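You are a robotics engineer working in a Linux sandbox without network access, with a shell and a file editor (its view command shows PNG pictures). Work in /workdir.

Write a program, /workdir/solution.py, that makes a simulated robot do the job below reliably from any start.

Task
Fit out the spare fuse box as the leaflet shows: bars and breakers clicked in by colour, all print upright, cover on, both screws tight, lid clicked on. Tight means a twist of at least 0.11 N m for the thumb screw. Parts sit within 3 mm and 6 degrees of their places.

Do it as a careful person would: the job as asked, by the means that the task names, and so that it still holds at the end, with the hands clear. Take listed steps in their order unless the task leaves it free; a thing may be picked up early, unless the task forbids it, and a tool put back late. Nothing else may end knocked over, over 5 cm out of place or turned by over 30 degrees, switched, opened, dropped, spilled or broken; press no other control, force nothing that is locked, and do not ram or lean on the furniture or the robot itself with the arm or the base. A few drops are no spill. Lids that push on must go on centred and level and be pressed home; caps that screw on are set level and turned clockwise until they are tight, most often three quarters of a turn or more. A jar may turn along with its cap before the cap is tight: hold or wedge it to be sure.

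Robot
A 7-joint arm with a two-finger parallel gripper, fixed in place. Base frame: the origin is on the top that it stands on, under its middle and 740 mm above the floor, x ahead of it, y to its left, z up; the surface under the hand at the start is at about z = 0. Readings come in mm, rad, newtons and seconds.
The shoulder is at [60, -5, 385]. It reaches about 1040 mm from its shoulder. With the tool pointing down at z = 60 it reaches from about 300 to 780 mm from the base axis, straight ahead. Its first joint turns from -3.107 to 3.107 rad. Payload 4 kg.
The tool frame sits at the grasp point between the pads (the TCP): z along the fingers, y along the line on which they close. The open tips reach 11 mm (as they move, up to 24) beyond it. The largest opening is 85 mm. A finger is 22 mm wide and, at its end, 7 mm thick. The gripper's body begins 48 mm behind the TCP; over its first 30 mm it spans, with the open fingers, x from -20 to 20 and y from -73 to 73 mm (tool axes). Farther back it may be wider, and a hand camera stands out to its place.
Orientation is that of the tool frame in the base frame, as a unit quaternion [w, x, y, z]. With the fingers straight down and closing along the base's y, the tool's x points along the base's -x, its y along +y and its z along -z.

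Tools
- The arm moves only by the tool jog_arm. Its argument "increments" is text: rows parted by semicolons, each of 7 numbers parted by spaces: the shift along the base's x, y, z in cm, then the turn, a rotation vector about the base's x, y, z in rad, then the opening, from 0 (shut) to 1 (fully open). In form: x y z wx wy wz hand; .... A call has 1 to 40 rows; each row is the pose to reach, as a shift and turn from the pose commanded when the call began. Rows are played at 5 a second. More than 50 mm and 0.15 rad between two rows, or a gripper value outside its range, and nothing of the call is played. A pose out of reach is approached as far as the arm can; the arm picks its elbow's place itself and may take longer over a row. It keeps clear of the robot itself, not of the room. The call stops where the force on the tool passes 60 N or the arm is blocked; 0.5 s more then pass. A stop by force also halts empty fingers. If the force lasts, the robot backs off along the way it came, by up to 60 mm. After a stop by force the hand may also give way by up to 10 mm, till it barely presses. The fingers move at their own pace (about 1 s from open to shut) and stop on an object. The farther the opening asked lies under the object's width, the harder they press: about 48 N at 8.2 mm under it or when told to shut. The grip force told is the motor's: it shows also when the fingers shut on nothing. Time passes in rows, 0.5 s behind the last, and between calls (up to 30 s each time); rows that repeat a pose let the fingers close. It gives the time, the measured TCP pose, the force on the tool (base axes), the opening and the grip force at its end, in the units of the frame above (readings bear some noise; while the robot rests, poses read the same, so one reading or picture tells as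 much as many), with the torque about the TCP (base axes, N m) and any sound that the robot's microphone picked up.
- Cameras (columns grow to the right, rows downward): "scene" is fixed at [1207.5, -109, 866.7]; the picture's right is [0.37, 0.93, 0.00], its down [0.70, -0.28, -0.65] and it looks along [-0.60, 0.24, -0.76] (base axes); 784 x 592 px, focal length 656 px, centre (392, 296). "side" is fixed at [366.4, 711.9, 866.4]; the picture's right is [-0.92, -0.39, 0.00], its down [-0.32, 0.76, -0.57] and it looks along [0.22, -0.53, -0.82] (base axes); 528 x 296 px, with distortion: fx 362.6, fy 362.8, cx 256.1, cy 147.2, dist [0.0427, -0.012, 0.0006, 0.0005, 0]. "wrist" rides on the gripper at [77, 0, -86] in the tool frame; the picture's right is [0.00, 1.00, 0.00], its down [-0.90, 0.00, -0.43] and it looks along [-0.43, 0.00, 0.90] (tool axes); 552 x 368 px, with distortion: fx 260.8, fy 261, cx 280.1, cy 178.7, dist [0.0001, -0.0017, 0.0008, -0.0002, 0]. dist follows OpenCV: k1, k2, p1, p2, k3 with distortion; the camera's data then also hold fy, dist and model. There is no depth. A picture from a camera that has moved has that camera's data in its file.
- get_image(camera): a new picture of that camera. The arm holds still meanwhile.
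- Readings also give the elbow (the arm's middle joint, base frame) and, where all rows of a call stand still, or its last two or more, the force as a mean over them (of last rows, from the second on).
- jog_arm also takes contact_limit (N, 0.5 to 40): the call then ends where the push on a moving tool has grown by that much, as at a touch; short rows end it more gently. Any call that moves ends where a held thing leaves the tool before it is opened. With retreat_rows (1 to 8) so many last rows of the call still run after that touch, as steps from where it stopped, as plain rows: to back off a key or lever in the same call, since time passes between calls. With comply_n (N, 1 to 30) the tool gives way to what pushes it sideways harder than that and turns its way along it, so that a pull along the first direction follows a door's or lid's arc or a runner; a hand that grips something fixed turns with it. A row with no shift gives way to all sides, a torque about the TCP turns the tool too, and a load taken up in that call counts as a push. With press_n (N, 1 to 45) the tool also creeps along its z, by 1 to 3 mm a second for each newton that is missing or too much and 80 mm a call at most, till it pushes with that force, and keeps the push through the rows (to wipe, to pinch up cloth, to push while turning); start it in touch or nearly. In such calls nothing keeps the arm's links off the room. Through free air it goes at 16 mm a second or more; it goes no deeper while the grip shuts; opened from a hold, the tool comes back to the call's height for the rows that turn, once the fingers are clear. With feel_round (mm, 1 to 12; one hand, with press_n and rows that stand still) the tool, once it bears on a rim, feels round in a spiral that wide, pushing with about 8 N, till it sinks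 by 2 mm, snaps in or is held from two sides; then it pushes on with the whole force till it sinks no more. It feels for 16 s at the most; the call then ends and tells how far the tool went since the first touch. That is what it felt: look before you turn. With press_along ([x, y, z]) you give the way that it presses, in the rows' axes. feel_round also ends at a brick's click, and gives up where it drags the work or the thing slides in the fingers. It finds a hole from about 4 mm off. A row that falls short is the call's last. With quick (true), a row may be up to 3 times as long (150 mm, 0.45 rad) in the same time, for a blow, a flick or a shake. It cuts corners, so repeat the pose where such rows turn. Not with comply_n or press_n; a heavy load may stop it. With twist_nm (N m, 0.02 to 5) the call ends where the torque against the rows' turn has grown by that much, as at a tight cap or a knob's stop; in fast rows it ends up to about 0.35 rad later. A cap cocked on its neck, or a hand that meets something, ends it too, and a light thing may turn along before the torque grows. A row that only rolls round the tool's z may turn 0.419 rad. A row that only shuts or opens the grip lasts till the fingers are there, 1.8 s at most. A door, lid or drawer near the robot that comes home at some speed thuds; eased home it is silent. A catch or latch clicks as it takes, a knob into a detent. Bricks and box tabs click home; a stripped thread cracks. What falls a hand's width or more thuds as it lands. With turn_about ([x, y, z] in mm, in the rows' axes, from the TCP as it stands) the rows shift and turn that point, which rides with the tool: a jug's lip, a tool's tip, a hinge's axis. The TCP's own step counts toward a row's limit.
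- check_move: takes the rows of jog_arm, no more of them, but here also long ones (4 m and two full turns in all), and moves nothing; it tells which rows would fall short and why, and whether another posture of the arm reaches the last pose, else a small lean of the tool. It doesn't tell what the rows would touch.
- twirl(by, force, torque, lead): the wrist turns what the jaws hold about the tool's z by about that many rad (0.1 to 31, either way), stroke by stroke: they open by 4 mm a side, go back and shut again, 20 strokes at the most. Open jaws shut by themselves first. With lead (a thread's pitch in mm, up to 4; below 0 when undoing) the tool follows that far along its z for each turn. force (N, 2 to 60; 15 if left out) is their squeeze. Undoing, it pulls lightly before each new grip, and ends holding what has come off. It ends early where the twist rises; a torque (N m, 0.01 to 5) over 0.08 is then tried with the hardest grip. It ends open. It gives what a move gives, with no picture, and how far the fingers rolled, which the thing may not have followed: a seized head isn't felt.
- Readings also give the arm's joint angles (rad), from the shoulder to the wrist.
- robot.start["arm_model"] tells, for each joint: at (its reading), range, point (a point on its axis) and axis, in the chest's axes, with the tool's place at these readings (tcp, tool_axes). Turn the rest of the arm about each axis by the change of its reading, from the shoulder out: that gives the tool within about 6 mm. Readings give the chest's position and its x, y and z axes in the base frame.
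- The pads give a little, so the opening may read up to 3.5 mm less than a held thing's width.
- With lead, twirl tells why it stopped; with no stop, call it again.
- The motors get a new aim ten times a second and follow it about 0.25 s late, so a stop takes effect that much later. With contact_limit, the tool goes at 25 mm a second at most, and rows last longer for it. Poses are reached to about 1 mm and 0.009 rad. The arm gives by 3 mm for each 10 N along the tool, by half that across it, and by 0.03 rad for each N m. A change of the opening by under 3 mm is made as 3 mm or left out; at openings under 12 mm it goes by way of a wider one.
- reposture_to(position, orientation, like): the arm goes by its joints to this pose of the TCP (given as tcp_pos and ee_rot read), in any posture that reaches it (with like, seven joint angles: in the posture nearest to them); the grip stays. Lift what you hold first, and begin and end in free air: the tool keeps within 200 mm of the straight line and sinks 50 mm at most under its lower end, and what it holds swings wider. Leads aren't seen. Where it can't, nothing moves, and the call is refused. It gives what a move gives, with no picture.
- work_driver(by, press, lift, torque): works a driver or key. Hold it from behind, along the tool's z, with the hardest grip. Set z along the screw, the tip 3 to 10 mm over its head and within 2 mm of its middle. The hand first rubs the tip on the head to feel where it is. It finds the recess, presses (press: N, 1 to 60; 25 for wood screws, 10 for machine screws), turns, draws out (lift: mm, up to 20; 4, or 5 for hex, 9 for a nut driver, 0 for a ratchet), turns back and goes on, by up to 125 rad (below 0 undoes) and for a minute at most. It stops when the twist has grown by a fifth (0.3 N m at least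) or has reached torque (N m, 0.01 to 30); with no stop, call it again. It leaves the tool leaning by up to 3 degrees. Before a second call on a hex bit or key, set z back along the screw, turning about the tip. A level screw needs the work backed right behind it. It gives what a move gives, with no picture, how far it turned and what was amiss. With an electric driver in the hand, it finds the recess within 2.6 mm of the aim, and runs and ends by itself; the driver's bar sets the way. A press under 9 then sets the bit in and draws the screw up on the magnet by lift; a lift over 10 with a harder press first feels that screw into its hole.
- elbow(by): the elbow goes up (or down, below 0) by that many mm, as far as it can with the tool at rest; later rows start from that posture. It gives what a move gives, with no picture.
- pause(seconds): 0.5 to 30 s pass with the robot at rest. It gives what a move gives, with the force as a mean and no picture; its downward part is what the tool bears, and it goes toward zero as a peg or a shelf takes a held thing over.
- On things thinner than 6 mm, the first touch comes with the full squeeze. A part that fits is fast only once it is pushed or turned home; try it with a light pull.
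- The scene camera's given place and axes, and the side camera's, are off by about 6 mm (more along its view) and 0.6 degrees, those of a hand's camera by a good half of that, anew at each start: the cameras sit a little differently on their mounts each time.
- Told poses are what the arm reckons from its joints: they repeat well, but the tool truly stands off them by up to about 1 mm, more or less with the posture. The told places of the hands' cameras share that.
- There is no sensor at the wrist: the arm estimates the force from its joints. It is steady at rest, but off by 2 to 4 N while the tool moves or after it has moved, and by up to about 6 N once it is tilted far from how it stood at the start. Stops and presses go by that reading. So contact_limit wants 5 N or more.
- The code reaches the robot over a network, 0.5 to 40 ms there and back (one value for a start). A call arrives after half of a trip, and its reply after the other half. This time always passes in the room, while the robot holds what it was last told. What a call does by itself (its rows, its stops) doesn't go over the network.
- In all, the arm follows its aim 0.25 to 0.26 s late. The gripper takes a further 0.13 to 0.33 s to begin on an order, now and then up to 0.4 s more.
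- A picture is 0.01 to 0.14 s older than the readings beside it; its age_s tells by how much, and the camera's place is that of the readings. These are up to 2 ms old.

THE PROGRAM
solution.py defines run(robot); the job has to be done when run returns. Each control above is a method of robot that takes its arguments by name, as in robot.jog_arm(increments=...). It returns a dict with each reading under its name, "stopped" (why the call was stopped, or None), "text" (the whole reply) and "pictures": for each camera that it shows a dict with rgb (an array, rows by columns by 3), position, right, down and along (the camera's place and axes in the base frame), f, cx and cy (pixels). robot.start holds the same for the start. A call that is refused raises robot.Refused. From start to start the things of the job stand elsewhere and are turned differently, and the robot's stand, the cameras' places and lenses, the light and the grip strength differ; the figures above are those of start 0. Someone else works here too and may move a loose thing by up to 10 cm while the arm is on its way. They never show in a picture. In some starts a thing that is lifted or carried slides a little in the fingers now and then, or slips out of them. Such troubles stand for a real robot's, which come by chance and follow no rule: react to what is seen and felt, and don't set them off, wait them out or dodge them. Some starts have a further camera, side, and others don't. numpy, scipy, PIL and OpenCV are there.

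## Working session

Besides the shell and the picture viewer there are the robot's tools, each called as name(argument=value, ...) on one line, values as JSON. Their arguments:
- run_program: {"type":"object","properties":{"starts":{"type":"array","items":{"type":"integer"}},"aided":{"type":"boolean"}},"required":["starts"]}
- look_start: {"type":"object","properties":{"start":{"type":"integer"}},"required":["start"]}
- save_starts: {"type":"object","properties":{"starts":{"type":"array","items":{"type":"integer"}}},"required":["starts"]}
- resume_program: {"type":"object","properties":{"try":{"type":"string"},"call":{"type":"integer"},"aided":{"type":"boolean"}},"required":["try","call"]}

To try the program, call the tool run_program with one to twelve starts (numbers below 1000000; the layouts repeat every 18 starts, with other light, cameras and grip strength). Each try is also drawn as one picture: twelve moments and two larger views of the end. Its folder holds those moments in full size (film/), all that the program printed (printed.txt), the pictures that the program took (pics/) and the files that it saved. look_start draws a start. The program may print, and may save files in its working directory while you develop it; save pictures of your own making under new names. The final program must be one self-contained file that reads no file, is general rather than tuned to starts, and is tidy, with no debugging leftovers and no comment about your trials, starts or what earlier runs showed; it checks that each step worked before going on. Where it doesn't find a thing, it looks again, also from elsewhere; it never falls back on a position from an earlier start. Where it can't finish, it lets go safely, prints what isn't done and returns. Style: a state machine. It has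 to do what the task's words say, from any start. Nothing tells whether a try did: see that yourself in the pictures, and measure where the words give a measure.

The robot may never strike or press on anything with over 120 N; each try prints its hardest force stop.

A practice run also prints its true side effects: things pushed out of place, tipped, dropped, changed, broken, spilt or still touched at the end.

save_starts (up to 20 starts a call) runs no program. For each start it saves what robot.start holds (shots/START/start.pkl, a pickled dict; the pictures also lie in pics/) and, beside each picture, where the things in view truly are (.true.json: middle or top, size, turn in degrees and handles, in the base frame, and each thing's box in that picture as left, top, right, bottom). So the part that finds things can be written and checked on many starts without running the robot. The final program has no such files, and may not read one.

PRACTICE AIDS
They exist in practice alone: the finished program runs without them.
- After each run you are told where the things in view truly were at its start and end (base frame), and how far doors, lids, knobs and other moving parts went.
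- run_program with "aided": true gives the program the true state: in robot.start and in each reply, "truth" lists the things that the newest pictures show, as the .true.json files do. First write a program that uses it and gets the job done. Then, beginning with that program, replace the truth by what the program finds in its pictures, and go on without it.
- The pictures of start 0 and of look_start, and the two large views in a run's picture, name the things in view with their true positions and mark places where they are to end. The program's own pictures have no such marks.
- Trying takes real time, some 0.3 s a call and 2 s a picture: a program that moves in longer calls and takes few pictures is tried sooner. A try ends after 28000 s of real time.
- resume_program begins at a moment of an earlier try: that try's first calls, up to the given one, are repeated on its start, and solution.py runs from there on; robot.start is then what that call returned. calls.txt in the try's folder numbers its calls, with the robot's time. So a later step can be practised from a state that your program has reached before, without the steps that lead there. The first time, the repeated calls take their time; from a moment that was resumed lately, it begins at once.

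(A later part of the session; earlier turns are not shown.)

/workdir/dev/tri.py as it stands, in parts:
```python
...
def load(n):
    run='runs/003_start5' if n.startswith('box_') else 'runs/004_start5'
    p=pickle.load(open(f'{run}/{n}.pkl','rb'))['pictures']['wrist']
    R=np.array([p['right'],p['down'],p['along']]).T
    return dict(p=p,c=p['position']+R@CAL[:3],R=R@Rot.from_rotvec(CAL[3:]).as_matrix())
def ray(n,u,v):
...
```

View /workdir/v/a.png

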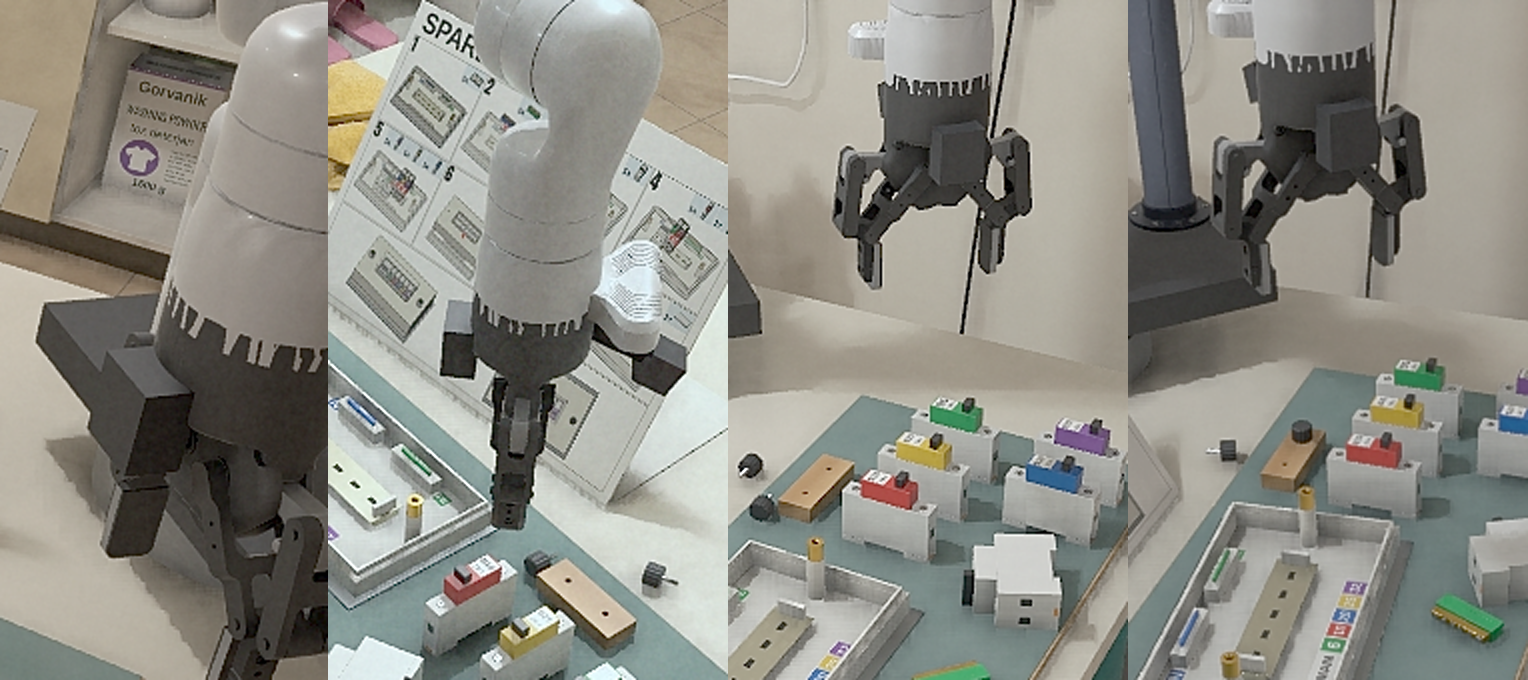

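```bash
cd /workdir; mkdir -p src; cat > src/10_geom.py <<'E'
import itertools
from collections import namedtuple

import cv2
import numpy as np
from scipy.spatial.transform import Rotation

# ----------------------------------------------------------------------------
# Geometry. Lengths are in mm, angles in rad, poses are 4 x 4 matrices.
# ----------------------------------------------------------------------------

X, Y, Z = np.eye(3)
DEG = np.pi / 180


def pose(rot=None, pos=(0, 0, 0)):
    result = np.eye(4)
    if rot is not None:
        result[:3, :3] = rot
    result[:3, 3] = pos
    return result


def shift(x=0.0, y=0.0, z=0.0):
    return pose(None, (x, y, z))


def rotation(vector):
    return cv2.Rodrigues(np.asarray(vector, float))[0]


def rotation_vector(rot):
    return Rotation.from_matrix(rot).as_rotvec()


def turn(axis, angle):
    return pose(rotation(np.asarray(axis) * angle))


def inverse(frame):
    return pose(frame[:3, :3].T, -frame[:3, :3].T @ frame[:3, 3])


def apply(frame, points):
    return np.asarray(points) @ frame[:3, :3].T + frame[:3, 3]


def unit(vectors):
    return vectors / np.maximum(np.linalg.norm(vectors, axis=-1, keepdims=True), 1e-9)


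def yaw_of(frame):
    return np.arctan2(frame[1, 0], frame[0, 0])


def angle_between(a, b):
    return np.arccos(np.clip(np.dot(unit(a), unit(b)), -1, 1))


def gap(a, b):
    """Distance and angle from one pose to another."""
    cosine = (np.trace(a[:3, :3].T @ b[:3, :3]) - 1) / 2
    return np.linalg.norm(a[:3, 3] - b[:3, 3]), np.arccos(np.clip(cosine, -1, 1))


def swing(a, b):
    """The shortest rotation that takes direction a to direction b."""
    return rotation(unit(np.cross(a, b)) * angle_between(a, b))


def nudged(frame, step, about):
    """The pose shifted by step[:3] and turned by step[3:] about a point, in the outer axes."""
    rot = rotation(step[3:])
    return pose(rot, about - rot @ about + step[:3]) @ frame


def spread(low, high, step):
    """The middles of equal pieces, about one step long, between two values."""
    count = max(1, int(round((high - low) / step)))
    return low + (np.arange(count) + 0.5) * (high - low) / count


def span(low, high, step):
    """Values from low to high, both included, at most one step apart."""
    return np.linspace(low, high, int(np.ceil((high - low) / step - 1e-9)) + 1)


def grid(*axes):
    return np.stack(np.meshgrid(*axes, indexing='ij'), -1).reshape(-1, len(axes))
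E
cat > src/20_shapes.py <<'E'


# ----------------------------------------------------------------------------
# Shapes of the things, as blocks and upright rods. Origin: middle of the underside.
# ----------------------------------------------------------------------------

(AIR, WHITE, BLACK, GREEN, RED, BLUE, YELLOW, PURPLE, BRASS, STEEL,
 WOOD, SMOKE, MAT, TABLE, PAPER) = range(15)
PRINT = 0.5     # depth given to printed patches and holes, which are no obstacles


class Shape:
    """blocks: (x0, x1, y0, y1, z0, z1, material); rods: (x, y, radius, z0, z1, material).

    Where two overlap, the later one shows.
    """

    def __init__(self, blocks, rods=(), step=3.0):
        blocks = np.array(blocks, float).reshape(-1, 7)
        self.rods = np.array(rods, float).reshape(-1, 6)
        self.material = np.r_[blocks[:, 6], self.rods[:, 5]].astype(int)
        swell = 1e-4 * np.arange(len(self.material))[:, None]
        self.low = np.sort(blocks[:, :6].reshape(-1, 3, 2))[..., 0] - swell[:len(blocks)]
        self.high = np.sort(blocks[:, :6].reshape(-1, 3, 2))[..., 1] + swell[:len(blocks)]
        self.rods[:, 3:5] += swell[len(blocks):] * [-1, 1]
        x, y, radius, z0, z1 = self.rods[:, :5].T
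        low = np.r_[self.low, np.c_[x - radius, y - radius, z0]]
        high = np.r_[self.high, np.c_[x + radius, y + radius, z1]]
        solid = (high - low).min(1) > PRINT + 0.1
        self.hulls = np.stack([low[solid], high[solid]], 1)
        self.bounds = np.array([low.min(0), high.max(0)])
        self.middle = self.bounds.mean(0)
        self.radius = np.linalg.norm(self.bounds[1] - self.middle)
        self.corners = grid(*self.bounds.T)
        self.step = step
        self.edge_points, self.edge_ways = self._edges()

    def material_at(self, points):
        within = ((points[:, None] > self.low) & (points[:, None] < self.high)).all(-1)
        x, y, radius, z0, z1 = self.rods[:, :5].T
        round_ = np.hypot(points[:, :1] - x, points[:, 1:2] - y) < radius
        within = np.c_[within, round_ & (points[:, 2:] > z0) & (points[:, 2:] < z1)]
        last = within.shape[1] - 1 - within[:, ::-1].argmax(1)
        return np.where(within.any(1), self.material[last], AIR)

    def _edges(self):
        """Points on the creases and colour borders, with the direction of each."""
        points, ways, sides = [], [], []
        for low, high in zip(self.low, self.high):
            for axis in range(3):
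                if high[axis] - low[axis] < 2.0:
                    continue
                values = [[a, b] for a, b in zip(low, high)]
                values[axis] = spread(low[axis], high[axis], self.step)
                for point in grid(*values):
                    points.append(point)
                    ways.append(np.eye(3)[axis])
                    sides.append(np.eye(3)[axis - 1])
        for x, y, radius, z0, z1, _ in self.rods:
            for z, angle in grid([z0, z1], spread(0, 2 * np.pi, min(self.step / radius, 0.8))):
                points.append([x + radius * np.cos(angle), y + radius * np.sin(angle), z])
                ways.append([-np.sin(angle), np.cos(angle), 0])
                sides.append(Z)
        points, ways, sides = np.array(points), np.array(ways), np.array(sides)
        round_about = np.array([self.material_at(points + 0.2 * (a * sides + b * np.cross(ways, sides)))
                                for a, b in grid([-1, 1], [-1, 1])])
        filled = (round_about != AIR).sum(0)
        mixed = np.where(round_about == AIR, 99, round_about).min(0) != round_about.max(0)
        real = (filled % 2 == 1) | ((filled == 2) & mixed)
        return points[real], ways[real]

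    def edges_from(self, eye):
        """The edge points together with the outlines that the rods show to an eye."""
        points, ways = [self.edge_points], [self.edge_ways]
        for x, y, radius, z0, z1, _ in self.rods:
            distance = np.hypot(eye[0] - x, eye[1] - y)
            if z1 - z0 > 4 and distance > 1.5 * radius:
                angle = np.arctan2(eye[1] - y, eye[0] - x) + np.arccos(radius / distance) * np.array([-1, 1])
                angle, z = grid(angle, spread(z0, z1, self.step)).T
                points.append(np.c_[x + radius * np.cos(angle), y + radius * np.sin(angle), z])
                ways.append(np.tile(Z, (len(z), 1)))
        return np.concatenate(points), np.concatenate(ways)

    def cast(self, eye, rays):
        """Where rays from the eye first hit: length in rays (inf for a miss), material, normal."""
        rays = np.where(np.abs(rays) < 1e-9, 1e-9, rays)
        eye = np.broadcast_to(eye, rays.shape)
        rows = np.arange(len(rays))
        a, b = (self.low - eye[:, None]) / rays[:, None], (self.high - eye[:, None]) / rays[:, None]
        enter, leave = np.minimum(a, b), np.maximum(a, b).min(-1)
        face = enter.argmax(-1)
        enter = enter.max(-1)
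        if len(self.rods):
            offset = eye[:, None, :2] - self.rods[:, :2]
            square = (rays[:, :2] ** 2).sum(1)[:, None]
            half = (offset * rays[:, None, :2]).sum(-1) / square
            room = half ** 2 - ((offset ** 2).sum(-1) - self.rods[:, 2] ** 2) / square
            root = np.sqrt(np.maximum(room, 0))
            a, b = (self.rods[:, 3] - eye[:, 2:]) / rays[:, 2:], (self.rods[:, 4] - eye[:, 2:]) / rays[:, 2:]
            face = np.c_[face, np.where(np.minimum(a, b) > -half - root, 2, 3)]
            enter = np.c_[enter, np.maximum(np.minimum(a, b), -half - root)]
            leave = np.c_[leave, np.where(room > 0, np.minimum(np.maximum(a, b), root - half), -np.inf)]
        enter = np.where((enter < leave) & (enter > 0), enter, np.inf)
        first = enter.argmin(1)
        length, face = enter[rows, first], face[rows, first]
        hit = np.isfinite(length)
        normal = -np.sign(rays) * (face[:, None] == np.arange(3))
        curved = hit & (face == 3)
        if curved.any():
            spot = eye[curved] + rays[curved] * length[curved, None]
            normal[curved, :2] = unit(spot[:, :2] - self.rods[first[curved] - len(self.low), :2])
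        return length, np.where(hit, self.material[first], AIR), normal * hit[:, None]


def block(x, y, z, material):
    """A block from its three ranges; a single number stands for a range about zero."""
    return tuple(v for r in (x, y, z) for v in ((-r, r) if np.isscalar(r) else r)) + (material,)


def patch(x, y, z, material):
    return block(x, y, (z - PRINT, z), material)


def spot(x, y, radius, z, material):
    return x, y, radius, z - PRINT, z, material


def walls(outer, inner, z, material):
    """Four walls between two half sizes."""
    return ([block((s * inner[0], s * outer[0]), outer[1], z, material) for s in (-1, 1)]
            + [block(outer[0], (s * inner[1], s * outer[1]), z, material) for s in (-1, 1)])
E
cat > src/25_parts.py <<'E'


STRIP = (GREEN, RED, BLUE, YELLOW, PURPLE)


def box_shape():
    blocks = [block(130, 85, (0, 2), STEEL), block(123, 73, (2, 8), WHITE)]
    blocks += walls((123, 73), (117, 67), (8, 22), WHITE) + walls((119.5, 69.5), (117, 67), (22, 30), WHITE)
    blocks += [block(70, 17.5, (13.5, 14.5), STEEL)]
    blocks += [patch((x - 5, x + 5), 2.5, 14.5, BLACK) for x in range(-50, 51, 25)]
    blocks += [patch((18 * k - 26, 18 * k - 10), (-60.5, -43.5), 8, colour) for k, colour in enumerate(STRIP)]
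    for s, colour in ((-1, BLUE), (1, GREEN)):
        blocks += [block((s * 63.5, s * 67.5), 12, (14.5, 26.5), WHITE),
                   block((s * 12, s * 68), (49, 61), (8, 21), WHITE),
                   block((s * 20, s * 60), (53.5, 56.5), (21, 26), colour),
                   patch((s * 72, s * 84), (49.2, 60.8), 8, colour)]
    rods = [rod for x in (-105, 105) for rod in
            ((x, 0, 6.5, 8, 45, WHITE), (x, 0, 7, 45, 59, BRASS), spot(x, 0, 3, 59, BLACK))]
    return Shape(blocks, rods, step=5)


def module_shape(half, colour):
    blocks = [block(half, 40, (7, 50), WHITE), block(half, 22.5, (50, 67), colour),
              patch(half - 1, (1, 21), 67, WHITE), block(half - 2, (-15, -7), (67, 75), BLACK)]
    blocks += [block(half, (s * 18, s * 40), (0, 7), WHITE) for s in (-1, 1)]
    return Shape(blocks)


def bar_shape(colour):
    blocks = [block(28, 6, (5, 15), colour), block(25, 4, (15, 21), BRASS)]
    blocks += [block(28, (s * 2, s * 6), (0, 5), colour) for s in (-1, 1)]
    return Shape(blocks, step=2.5)


def cover_shape():
    blocks = walls((124, 74), (121, 71), (0, 37), WHITE) + walls((124, 74), (64, 23.5), (37, 40), WHITE)
    blocks += walls((67, 26.5), (64, 23.5), (40, 52), WHITE)
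    return Shape(blocks, [spot(x, 0, 2.6, 40, BLACK) for x in (-105, 105)], step=5)


BOX = box_shape()
COVER = cover_shape()
LID = Shape([block(70.5, 30, (0, 20), SMOKE)], step=4)
SCREW = Shape([], [(0, 0, 2, 0, 14, STEEL), (0, 0, 10, 14, 29, BLACK)], step=1.5)
HOLDER = Shape([block(40, 15, (0, 16), WOOD)], [spot(x, 0, 2.5, 16, BLACK) for x in (-22, 22)])
E
cat > src/30_view.py <<'E'


# ----------------------------------------------------------------------------
# Pictures, and fitting shapes to them
# ----------------------------------------------------------------------------

MAT_RGB = np.array([76.0, 92.0, 85.0])
# Per material: mean of (red - green, blue - green, brightness) in logs, and the spread of each.
TONES = {
    WHITE: ((0.02, -0.06, 4.90), (0.05, 0.05, 0.45)),
    BLACK: ((0.00, 0.00, 3.60), (0.07, 0.07, 0.40)),
    GREEN: ((-0.80, -0.55, 4.10), (0.30, 0.22, 0.45)),
    RED: ((1.10, -0.05, 4.20), (0.35, 0.15, 0.45)),
    BLUE: ((-0.60, 0.50, 4.20), (0.30, 0.20, 0.45)),
    YELLOW: ((0.17, -1.10, 4.70), (0.08, 0.35, 0.45)),
    PURPLE: ((0.50, 0.70, 4.20), (0.20, 0.25, 0.45)),
    BRASS: ((0.28, -0.90, 4.60), (0.15, 0.45, 0.55)),
    STEEL: ((0.02, -0.15, 4.80), (0.08, 0.20, 0.70)),
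    WOOD: ((0.36, -0.45, 4.60), (0.10, 0.15, 0.45)),
    SMOKE: ((-0.02, 0.00, 4.40), (0.04, 0.04, 0.40)),
    MAT: ((-0.17, -0.07, 4.30), (0.04, 0.04, 0.35)),
    TABLE: ((0.07, -0.13, 5.00), (0.04, 0.05, 0.40)),
    PAPER: ((0.04, -0.09, 4.90), (0.05, 0.05, 0.40)),
}
TONE_MEAN = np.array([(0, 0, 0)] + [TONES[m][0] for m in sorted(TONES)], np.float32)
TONE_SPREAD = np.array([(1e3, 1e3, 1e3)] + [TONES[m][1] for m in sorted(TONES)], np.float32)


def tone(rgb):
    logs = np.log(np.maximum(rgb, 0) + 8)
    return np.stack([logs[..., 0] - logs[..., 1], logs[..., 2] - logs[..., 1], logs.mean(-1)], -1)


def likeness(tones, material):
    """From 0 to 1, how well tones suit a material; anything suits AIR."""
    miss = (((tones - TONE_MEAN[material]) / TONE_SPREAD[material]) ** 2).sum(-1)
    return 1 / (1 + (miss / 6) ** 2)


def colour_gain(pictures):
    """The gain per channel that brings the teal mat to its usual colour."""
    pixels = np.concatenate([cv2.blur(p['rgb'], (5, 5))[::3, ::3].reshape(-1, 3) for p in pictures]).astype(np.float32)
    tones = tone(pixels)
    teal = ((tones[:, 0] > -0.4) & (tones[:, 0] < -0.06) & (np.abs(tones[:, 1] + 0.06) < 0.17)
            & (tones[:, 2] > 3.7) & (tones[:, 2] < 5.1))
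    if teal.sum() < 50:
        return np.ones(3)
    mat = pixels[teal]
    return MAT_RGB / np.median(mat[mat[:, 1] >= np.percentile(mat[:, 1], 30)], 0)


def sample(image, pixels):
    flat = pixels.reshape(-1, 2).astype(np.float32)
    width = 1024
    padded = np.zeros((-(-len(flat) // width) * width or width, 2), np.float32)
    padded[:len(flat)] = flat
    values = cv2.remap(image, padded.reshape(-1, width, 2), None, cv2.INTER_LINEAR, borderMode=cv2.BORDER_REPLICATE)
    return values.reshape(-1, *image.shape[2:])[:len(flat)].reshape(*pixels.shape[:-1], *image.shape[2:])


class View:
    """A picture with its camera. mount corrects the told place of the camera."""

    def __init__(self, picture, gain, mount=np.eye(4)):
        self.picture = picture
        self.told = pose(np.array([picture['right'], picture['down'], picture['along']]).T, picture['position'])
        self.told[:3, :3] = Rotation.from_matrix(self.told[:3, :3]).as_matrix()
        self.frame = self.told @ mount
        self.focal = np.array([picture['f'], picture.get('fy', picture['f'])])
        self.centre = np.array([picture['cx'], picture['cy']])
        self.lens = np.array(picture.get('dist', np.zeros(5)), float)
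        self.rgb = cv2.GaussianBlur((picture['rgb'] * gain).astype(np.float32), (0, 0), 0.6)
        self.clear = np.zeros(self.rgb.shape[:2], np.float32)     # 1 where the hand hides nothing
        self.clear[3:-3, 3:-3] = 1
        self.maps = {}

    @property
    def eye(self):
        return self.frame[:3, 3]

    def project(self, points):
        return self.pixels_of((points - self.eye) @ self.frame[:3, :3])

    def pixels_of(self, local):
        """Pixels of points given in the camera's axes; those far out of sight go outside."""
        flat = np.clip(local[..., :2] / np.maximum(local[..., 2:], 1e-3), -1.5, 1.5)
        x, y = flat[..., :1], flat[..., 1:]
        k1, k2, p1, p2, k3 = self.lens
        r2 = x * x + y * y
        bent = flat * (1 + r2 * (k1 + r2 * (k2 + r2 * k3)) + 2 * (p1 * y + p2 * x)) + r2 * [p2, p1]
        return bent * self.focal + self.centre

    def rays(self, pixels):
        matrix = np.array([[self.focal[0], 0, self.centre[0]], [0, self.focal[1], self.centre[1]], [0, 0, 1]])
        flat = cv2.undistortPoints(np.asarray(pixels, float).reshape(-1, 1, 2), matrix, self.lens)[:, 0]
        return unit(np.c_[flat, np.ones(len(flat))]) @ self.frame[:3, :3].T

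    def sees(self, points):
        return sample(self.clear, self.project(points)) > 0.99

    def likeness(self, material):
        if material not in self.maps:
            self.maps[material] = likeness(tone(cv2.GaussianBlur(self.rgb, (0, 0), 0.7)), material).astype(np.float32)
        return self.maps[material]


def hidden(eye, points, others):
    """Which points lie behind one of the other things, given as (shape, pose)."""
    result = np.zeros(len(points), bool)
    rays = points - eye
    for shape, frame in others:
        to_middle = apply(frame, shape.middle) - eye
        reach = np.clip(rays @ to_middle / (rays ** 2).sum(1), 0, 1)
        near = ~result & (np.linalg.norm(rays * reach[:, None] - to_middle, axis=1) < shape.radius)
        if near.any():
            length = shape.cast(apply(inverse(frame), eye), rays[near] @ frame[:3, :3])[0]
            result[near] = (1 - length) * np.linalg.norm(rays[near], axis=1) > 2.0
    return result


class Outline:
    """The edges of a shape that a view should show, and what the picture holds across each."""

    def __init__(self, shape, frame, view, others, reach):
        self.view = view
        eye = apply(inverse(frame), view.eye)
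        points, ways = shape.edges_from(eye)
        keep = view.sees(apply(frame, points))
        keep &= np.linalg.norm(np.cross(ways, unit(points - eye)), axis=1) > 0.3
        points, ways = points[keep], ways[keep]
        distance = np.linalg.norm(points - eye, axis=1)
        keep = (1 - shape.cast(eye, points - eye)[0]) * distance < 0.5
        keep[keep] = ~hidden(view.eye, apply(frame, points[keep]), others)
        points, ways, distance = points[keep], ways[keep], distance[keep]
        aside = unit(np.cross(ways, points - eye)) * (1.2 * distance / view.focal[0])[:, None]
        (depth0, left, normal0), (depth1, right, normal1) = (shape.cast(eye, points + s * aside - eye) for s in (-1, 1))
        depth0, depth1 = np.minimum(depth0, 9), np.minimum(depth1, 9)
        crease = (normal0 * normal1).sum(1) < 0.5
        keep = (left != right) | (left != AIR) & (crease | (np.abs(depth0 - depth1) * distance > 6))
        self.points, self.left, self.right = points[keep], left[keep], right[keep]
        self.rise = ((normal1 - normal0) @ frame[2, :3])[keep]
        self.worth = np.where(self.left != self.right, 1.0, 0.5)
        placed = apply(frame, self.points)
        self.pixels = view.project(placed)
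        along = unit(view.project(placed + ways[keep] @ frame[:3, :3].T * 0.5) - self.pixels)
        self.across = along[:, ::-1] * [1, -1]
        towards = view.project(placed + aside[keep] @ frame[:3, :3].T) - self.pixels
        self.across *= np.sign((self.across * towards).sum(1))[:, None]
        self._scan(along, reach)

    def _scan(self, along, reach):
        """The three best steps in the picture across each point: offsets and strengths."""
        offsets = np.arange(-reach - 2, reach + 2.1, 0.5)
        line = self.pixels[:, None] + offsets[:, None] * self.across[:, None]
        rgb = sum(sample(self.view.rgb, line + s * along[:, None]) for s in (-1, 0, 1)) / 3
        tones = tone(rgb)
        change = (rgb[:, 5:-3] - rgb[:, 3:-5]) / (rgb[:, 4:-4].mean(-1, keepdims=True) + 20)
        grey = change.mean(-1)
        slope = np.sqrt(grey ** 2 + 4 * ((change - grey[..., None]) ** 2).mean(-1))
        steep = np.linalg.norm(rgb[:, 5:-3] - rgb[:, 3:-5], axis=-1)
        steep = np.sqrt(steep * slope)
        left, right = self.left[:, None], self.right[:, None]
        suits = ((0.1 + 0.9 * np.maximum(likeness(tones[:, :-8], left), likeness(tones[:, 1:-7], left)))
                 * (0.1 + 0.9 * np.maximum(likeness(tones[:, 8:], right), likeness(tones[:, 7:-1], right))))
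        strength = slope ** 2 / (slope ** 2 + 0.035 ** 2) * suits
        strength *= np.where((left == right) & (grey * self.rise[:, None] < -0.005), 0.3, 1)
        strength *= sample(self.view.clear, line[:, 4:-4]) > 0.99
        peak = (steep[:, 1:-1] >= steep[:, :-2]) & (steep[:, 1:-1] > steep[:, 2:])
        strength = strength[:, 1:-1] * peak
        best = np.argsort(-strength, axis=1)[:, :3]
        before, at, after = (np.take_along_axis(steep, best + k, 1) for k in range(3))
        fine = np.clip(0.5 * (before - after) / np.minimum(before - 2 * at + after, -1e-6), -0.5, 0.5)
        self.offsets = offsets[5 + best] + 0.5 * fine
        self.strengths = np.take_along_axis(strength, best, 1)

    def misses(self, frame, width, camera=None):
        """For a pose of the shape: each point's distance to its edge in pixels, and its weight."""
        camera = self.view.frame if camera is None else camera
        pixels = self.view.pixels_of(apply(inverse(camera) @ frame, self.points))
        miss = self.offsets - ((pixels - self.pixels) * self.across).sum(1)[:, None]
        weight = self.strengths * np.exp(-0.5 * (miss / width) ** 2)
        total = weight.sum(1)
        return (miss * weight).sum(1) / (total + 1e-9), self.worth * np.minimum(total, 1)

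    def slopes(self, frame, about, camera=None):
        """How the points move across their edges for a small shift and turn of the shape."""
        camera = self.view.frame if camera is None else camera
        placed = apply(frame, self.points)
        local = apply(inverse(camera), placed)
        pull = self.across * self.view.focal / local[:, 2:]
        pull = np.c_[pull, -(pull * local[:, :2]).sum(1) / local[:, 2]] @ camera[:3, :3].T
        return np.c_[pull, np.cross(placed - about, pull)]


Fit = namedtuple('Fit', 'pose score count')


def fit(shape, frame, views, others=(), slack=(20, 20, 20, 0.3, 0.3, 0.3), reaches=(8, 4, 2)):
    """Moves a shape till its edges lie on those in the views.

    slack: how far it may well be from the pose given, as shifts and turns in the base's axes.
    """
    start, stiffness = frame, 1 / np.square(slack)
    outlines = []
    for reach in reaches:
        outlines = [Outline(shape, frame, view, others, reach + 1) for view in views]
        for width in np.array([0.7, 0.55, 0.45, 0.35, 0.35]) * reach:
            about = apply(frame, shape.middle)
            gone = np.r_[about - apply(start, shape.middle), rotation_vector(frame[:3, :3] @ start[:3, :3].T)]
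            matrix, vector = np.diag(stiffness), -stiffness * gone
            for outline in outlines:
                miss, weight = outline.misses(frame, width)
                slopes = outline.slopes(frame, about)
                weighted = slopes.T * (weight / (4 * width ** 2))
                matrix, vector = matrix + weighted @ slopes, vector + weighted @ miss
            frame = nudged(frame, 1.3 * np.linalg.solve(matrix, vector), about)
    count = sum(outline.worth.sum() for outline in outlines)
    return Fit(frame, sum(outline.misses(frame, 0.9)[1].sum() for outline in outlines) / (count + 1e-9), count)
E
cat > dev/lib.py <<'E'
import glob,pickle,sys,time,json
for _f in sorted(glob.glob('/workdir/src/*.py')): exec(compile(open(_f).read(),_f,'exec'))
np.set_printoptions(precision=2,suppress=True,linewidth=170)
def draw(view,items,k=3,crop=None,others=(),rot=True,pad=25):
    im=np.clip(255*(np.clip(view.picture['rgb']/255.,0,1))**0.8,0,255).astype(np.uint8)[:,:,::-1]
    im=cv2.resize(im,None,fx=k,fy=k,interpolation=cv2.INTER_CUBIC); allp=[]
    for shape,T in items:
        o=Outline(shape,T,view,[x for x in others if x[1] is not T],3); m,w=o.misses(T,0.9); allp.append(o.pixels)
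        for p,ww in zip(o.pixels,w/o.worth):
            cv2.circle(im,tuple(int(v) for v in np.round(((p+.5)*k-.5)*4)),4,(0,255,0) if ww>.4 else (0,0,255),-1,cv2.LINE_AA,2)
    if crop=='auto':
        p=np.concatenate(allp)
        crop=None if len(p)==0 else [int(max(0,p[:,0].min()-pad)),int(max(0,p[:,1].min()-pad)),int(p[:,0].max()+pad),int(p[:,1].max()+pad)]
    if crop: im=im[int(crop[1]*k):int(crop[3]*k),int(crop[0]*k):int(crop[2]*k)]
    return np.ascontiguousarray(im[::-1,::-1]) if rot else im
def mont(ims,out,cols=3,maxw=1900):
    h=max(i.shape[0] for i in ims); w=max(i.shape[1] for i in ims)
    ims=[cv2.copyMakeBorder(i,0,h-i.shape[0],0,w-i.shape[1],0) for i in ims]
    while len(ims)%cols: ims.append(ims[0]*0)
    m=np.vstack([np.hstack(ims[i:i+cols]) for i in range(0,len(ims),cols)])
    if m.shape[1]>maxw: m=cv2.resize(m,None,fx=maxw/m.shape[1],fy=maxw/m.shape[1],interpolation=cv2.INTER_AREA)
    cv2.imwrite(out,m)
def show(T): return f"{np.round(T[:3,3],2)} rpy {np.round(Rotation.from_matrix(T[:3,:3]).as_euler('xyz',degrees=True),2)}"
def dims(shape,Ts,viewsets,reach=3,others=()):
    """how far each distinct face coordinate should move"""
    keys={};rows=[]
    for i,(T,views) in enumerate(zip(Ts,viewsets)):
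        for v in views:
            o=Outline(shape,T,v,others,reach); m,w=o.misses(T,1.2); S=o.slopes(T,apply(T,shape.middle)); loc=S[:,:3]@T[:3,:3]
            for p,mm,ww,s,l in zip(o.points,m,w,S,loc):
                r={('T',i,k):s[k] for k in range(6)}
                rod=[q for q in shape.rods if abs(np.hypot(p[0]-q[0],p[1]-q[1])-q[2])<.02 and q[3]-.02<p[2]<q[4]+.02]
                if rod:
                    q=rod[-1]; r[('r',round(q[2],1))]=l[:2]@unit(p[:2]-q[:2]); r[('x',abs(round(q[0],1)))]=l[0]*np.sign(q[0])
                    if min(abs(p[2]-q[3]),abs(p[2]-q[4]))<.02: r[('z',round(p[2],1))]=l[2]
                else:
                    for a in range(3):
                        if np.abs(np.r_[shape.low[:,a],shape.high[:,a]]-p[a]).min()<1e-6: r[('xyz'[a],abs(round(p[a],1)))]=l[a]*(np.sign(p[a]) if a<2 else 1)
                for k in r: keys.setdefault(k,len(keys))
                rows.append((r,mm,ww))
    A=np.zeros((len(rows),len(keys))); b=np.array([r[1] for r in rows]); w0=np.array([r[2] for r in rows])
    for j,(r,_,_) in enumerate(rows):
        for k,v in r.items(): A[j,keys[k]]=v
    reg=np.array([(1e-3 if k[2]<3 else 1) if k[0]=='T' else 1. for k in keys]); w=w0
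    for it in range(5):
        H=(A.T*w)@A+np.diag(reg); x=np.linalg.solve(H,(A.T*w)@b); w=w0/(1+((b-A@x)/.5)**2)
    sd=np.sqrt(np.diag(np.linalg.inv(H)))
    for a in 'xyzr': print(a,' '.join(f"{k[1]:g}>{k[1]+x[j]:.1f}"+('?' if sd[j]>.45 else '') for k,j in sorted((k,j) for k,j in keys.items() if k[0]==a) if sd[j]<.8))
E
cat > dev/m1.py <<'E'
exec(open('/workdir/dev/lib.py').read())
CAL=pose(rotation(np.array([0.03,1.64,-0.63])/200),[1.32,3.58,2.62])
P={f.split('/')[-1][:-4]:pickle.load(open(f,'rb'))['pictures']['wrist'] for f in glob.glob('runs/004_start5/*.pkl')+glob.glob('runs/003_start5/box*.pkl')}
g=colour_gain(P.values()); print(g)
V={k:View(p,g,CAL) for k,p in P.items()}
for v in V.values():
    m=np.zeros(v.clear.shape,np.uint8)
    cv2.fillPoly(m,[np.array(p) for p in ([(0,297),(60,295),(150,212),(187,212),(187,255),(150,367),(0,367)],[(551,295),(480,293),(400,212),(364,212),(364,255),(400,367),(551,367)],[(195,352),(350,352),(350,367),(195,367)])],1)
    v.clear*=1-m
at=lambda x,y,yaw,z=10:shift(x,y,z)@turn(Z,yaw*DEG)
def do(shape,T,names,out=None,k=3,cols=3):
    vs=[V[n] for n in names.split()]; t=time.time(); f=fit(shape,T,vs); print(show(f.pose),round(f.score,2),f.count,round(time.time()-t,2))
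    dims(shape,[f.pose],[vs])
    if out: mont([draw(v,[(shape,f.pose)],k,'auto',pad=10) for v in vs[:2*cols]],out,cols)
    return f.pose
if __name__=='__main__':
    do(BOX,at(615,21,135),'box1 box2 box3 bar2 box4 box_top box_a bar1','v/a.png',2,2)
    do(module_shape(18,WHITE),at(562,258,135),'main1 main2 main3 main4')
    do(module_shape(9,PURPLE),at(458,362,135),'br1 br2 br3 br4')
    do(bar_shape(GREEN),shift(671,148,16)@turn(Z,-19*DEG)@turn(X,90*DEG)@shift(0,0,-11.5),'bar1 bar2 bar3 box_top box3 box2','v/b.png',4)
    do(COVER,at(884,-120,135),'cov1 lid1 box3 bar3')
    do(HOLDER,at(394.5,140.5,135),'sc1 sc2 box_top box2')
E
python3 dev/m1.py
```

```text
[1.06 1.06 1.08]
[615.58  22.59  10.45] rpy [  0.11   0.08 135.05] 0.56 5445.5 0.48
x 5>4.7 8>7.8 10>10.1 12>12.1 20>20.2 26>25.7 28>28.0 30>29.8 44>43.9 45>45.2 46>46.1 55>54.8 60>59.6 62>61.8 63.5>63.4 67.5>67.6 68>67.9 70>69.9 72>71.8? 84>84.1 105>104.9 117>116.7 119.5>119.4 123>123.4 130>129.7
y 2.5>2.3 12>11.8 17.5>17.6 43.5>43.3 49>48.9 49.2>49.1 53.5>53.6 56.5>56.2 60.5>60.5 60.8>60.7 61>61.1 67>66.8 69.5>69.5 73>73.3 85>85.0
z 0>0.3 2>2.7 8>7.3 13.5>13.6 14.5>14.3 21>21.1 22>21.6 26>25.9 26.5>26.5 30>29.8 45>44.9 59>59.5
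r 3>2.9 6.5>6.4 7>6.7
[562.41 259.05  10.09] rpy [ -0.13  -0.05 135.32] 0.69 697.5 0.04
x 16>15.6 18>17.7
y 7>7.2 15>14.7 18>18.1 22.5>22.4 40>40.0
z 0>0.7? 7>6.2? 50>49.9? 67>67.0? 75>75.2?
r 
[458.49 362.74  10.63] rpy [ -0.1    0.07 135.27] 0.5 725.5 0.04
x 7>6.6 8>8.2 9>8.7
y 1>1.4 7>6.9 15>14.5 18>18.0 21>21.0 22.5>22.3 40>39.8
z 0>0.6? 7>6.3? 50>50.0? 67>67.0? 75>75.1?
r 
[674.33 159.11  17.4 ] rpy [ 89.52   0.14 -19.14] 0.47 653.0 0.04
x 25>25.4 28>27.9
y 2>1.8? 4>3.7 6>5.3
z 0>-0.4? 15>15.1? 21>21.3?
r 
[ 884.57 -118.31   11.31] rpy [ -0.16   0.   135.1 ] 0.69 820.5 0.06
x 64>63.8 67>67.1 105>104.9 124>123.9
y 23.5>23.5 26.5>26.9 74>74.0
z 0>0.1? 37>37.2? 40>39.8? 52>51.9?
r 2.6>2.7
[395.76 138.93  10.7 ] rpy [ -1.15   1.36 135.07] 0.44 254.5 0.02
x 40>39.7?
y 15>15.4
z 0>0.3? 16>15.7?
r 
```

View /workdir/v/a.png

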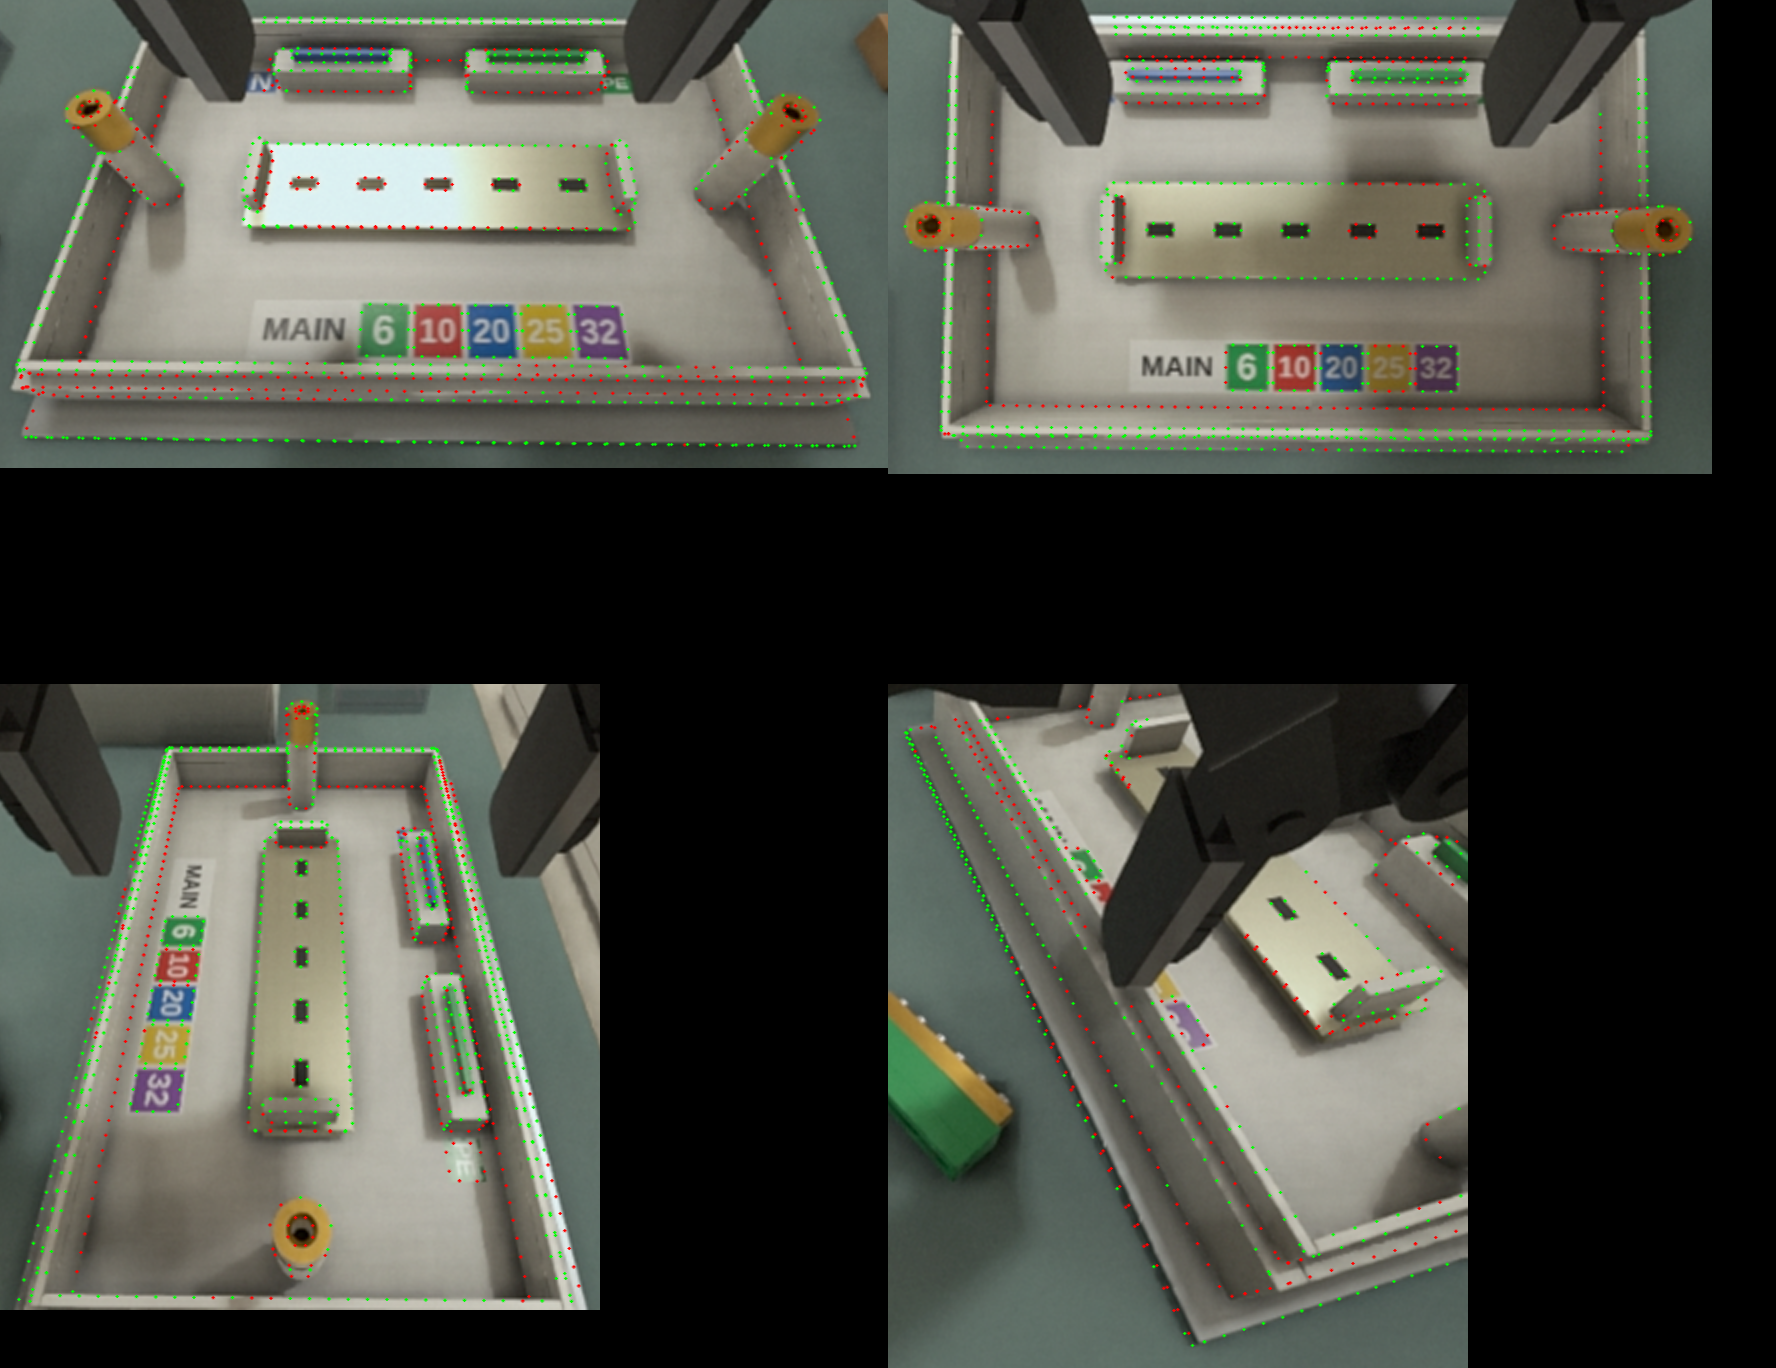

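View /workdir/v/b.png

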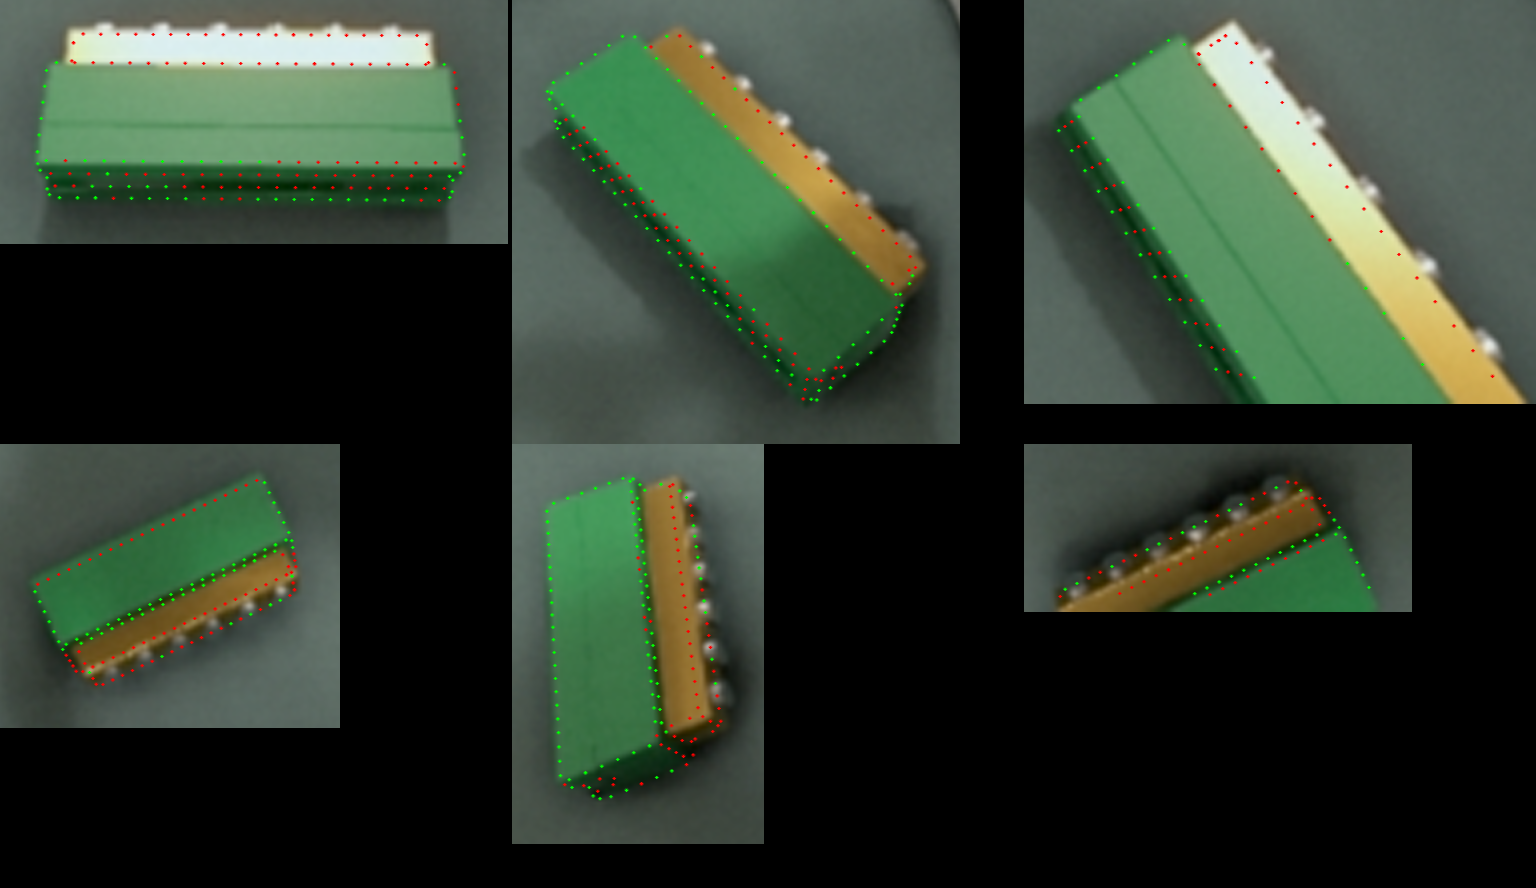

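```bash
cd /workdir; python3 - <<'E'
s=open('src/25_parts.py').read()
s=s.replace("block(130, 85, (0, 2), STEEL), block(123, 73, (2, 8), WHITE)","block(130, 85, (0, 3), STEEL), block(124, 74, (3, 7), WHITE)")
s=s.replace("walls((123, 73), (117, 67), (8, 22), WHITE)","walls((124, 74), (117, 67), (7, 22), WHITE)")
s=s.replace("(-60.5, -43.5), 8,","(-60.5, -43.5), 7,").replace("(49, 61), (8, 21)","(49, 61), (7, 21)").replace("(49.2, 60.8), 8,","(49.2, 60.8), 7,").replace("6.5, 8, 45","6.5, 7, 45").replace("0, 7, 45, 59","0, 6.6, 45, 59")
s=s.replace("block(28, 6, (5, 15), colour), block(25, 4, (15, 21), BRASS)","block(28, 6, (6, 16), colour), block(25.5, 4, (16, 22), BRASS)").replace("(s * 2, s * 6), (0, 5)","(s * 2, s * 6), (0, 6)")
s=s.replace("(7, 50)","(6, 50)").replace("(0, 7), WHITE) for s in (-1, 1)]\n    return Shape(blocks)\n","(0, 6), WHITE) for s in (-1, 1)]\n    return Shape(blocks)\n").replace("26.5), (64","27), (64")
s=s.replace("block(40, 15,","block(38, 15,")
open('src/25_parts.py','w').write(s)
E
cat >> dev/m1.py <<'E'
    do(LID,at(771,-205,135),'cov1 lid1 box3 box_top box2 box1')
    for a in (90,-90): T=do(SCREW,shift(331,75,10)@turn(Z,31*DEG)@turn(X,a*DEG)@shift(0,0,-14.5),'sc1 sc2 sc3 leaf4')
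    T=do(SCREW,at(379,156,0,12),'sc1 sc2 br2')
    a=fit(HOLDER,at(394.5,140.5,135),[V[n] for n in 'sc1 sc2 box_top box2 box1'.split()]).pose
    mont([draw(V[n],[(HOLDER,a),(SCREW,T)],3,'auto') for n in ('sc1','box_top','box1')],'v/b.png')
E
python3 dev/m1.py
```

```text
[1.06 1.06 1.08]
[615.62  22.53  10.49] rpy [ -0.02  -0.03 135.07] 0.59 5401.0 0.5
x 5>4.8 8>7.8 10>10.1 12>12.1 20>20.2 26>25.7 28>28.0 30>29.8 44>43.9 45>45.2 46>46.1 55>54.8 60>59.6 62>61.8 63.5>63.4 67.5>67.7 68>67.9 70>69.9 72>71.6? 84>84.0 105>104.8 117>116.8 119.5>119.4 124>123.8 130>129.8
y 2.5>2.3 12>11.8 17.5>17.6 43.5>43.2 49>48.9 49.2>49.1 53.5>53.6 56.5>56.2 60.5>60.6 60.8>60.7 61>61.1 67>66.8 69.5>69.6 74>73.8 85>84.9
z 0>0.2 3>3.3 7>6.9 13.5>13.5 14.5>14.2 21>21.0 22>22.1 26>25.8 26.5>26.4 30>29.7 45>44.9 59>59.5
r 3>2.9 6.5>6.5 6.6>6.5
[562.55 258.88  10.11] rpy [ -0.11   0.18 135.35] 0.69 703.5 0.04
x 16>15.6 18>17.7
y 7>7.2 15>14.7 18>18.1 22.5>22.4 40>40.0
z 0>0.6? 6>5.8? 50>49.8? 67>66.8? 75>75.0?
r 
[458.65 362.57  10.68] rpy [ -0.08   0.32 135.35] 0.5 732.0 0.04
x 7>6.7 8>8.2 9>8.7
y 1>1.4 7>6.9 15>14.5 18>18.0? 21>21.0 22.5>22.3 40>39.8
z 0>0.6? 6>5.8? 50>49.9? 67>66.8? 75>74.9?
r 
[674.59 159.5   16.94] rpy [ 88.73  -0.11 -19.62] 0.53 652.0 0.05
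x 25.5>25.7 28>27.9
y 2>1.9? 4>3.8 6>5.5
z 0>-0.1? 16>15.8? 22>22.4?
r 
[ 884.57 -118.31   11.29] rpy [ -0.11  -0.   135.1 ] 0.7 821.0 0.06
x 64>63.8 67>67.1 105>104.9 124>123.9
y 23.5>23.5 27>27.0 74>74.0
z 0>0.1? 37>37.2? 40>39.8? 52>51.9?
r 2.6>2.7
[397.11 137.5   10.76] rpy [ -0.95   1.33 135.1 ] 0.45 242.5 0.02
x 38>38.1
y 15>15.4
z 0>0.2? 16>15.8?
r 
[ 773.57 -206.46    9.08] rpy [  2.56  -0.12 134.84] 0.37 493.5 0.04
x 70.5>69.8?
y 30>30.1
z 0>0.2? 20>19.8?
r 
[323.94  86.26   8.68] rpy [85.56 -7.23 31.03] 0.23 368.5 0.03
x 
y 
z 0>0.1? 14>14.0? 29>28.9?
r 2>2.0 10>9.9
[338.62  62.63  10.26] rpy [-90.69 -12.41  32.34] 0.58 345.5 0.03
x 
y 
z 0>0.3? 14>14.1? 29>28.6?
r 2>1.8 10>9.6
[380.02 153.31  14.17] rpy [-5.43 -2.53 -2.66] 0.4 154.0 0.02
x 
y 
z 29>29.0?
r 2>1.7? 10>9.3
```

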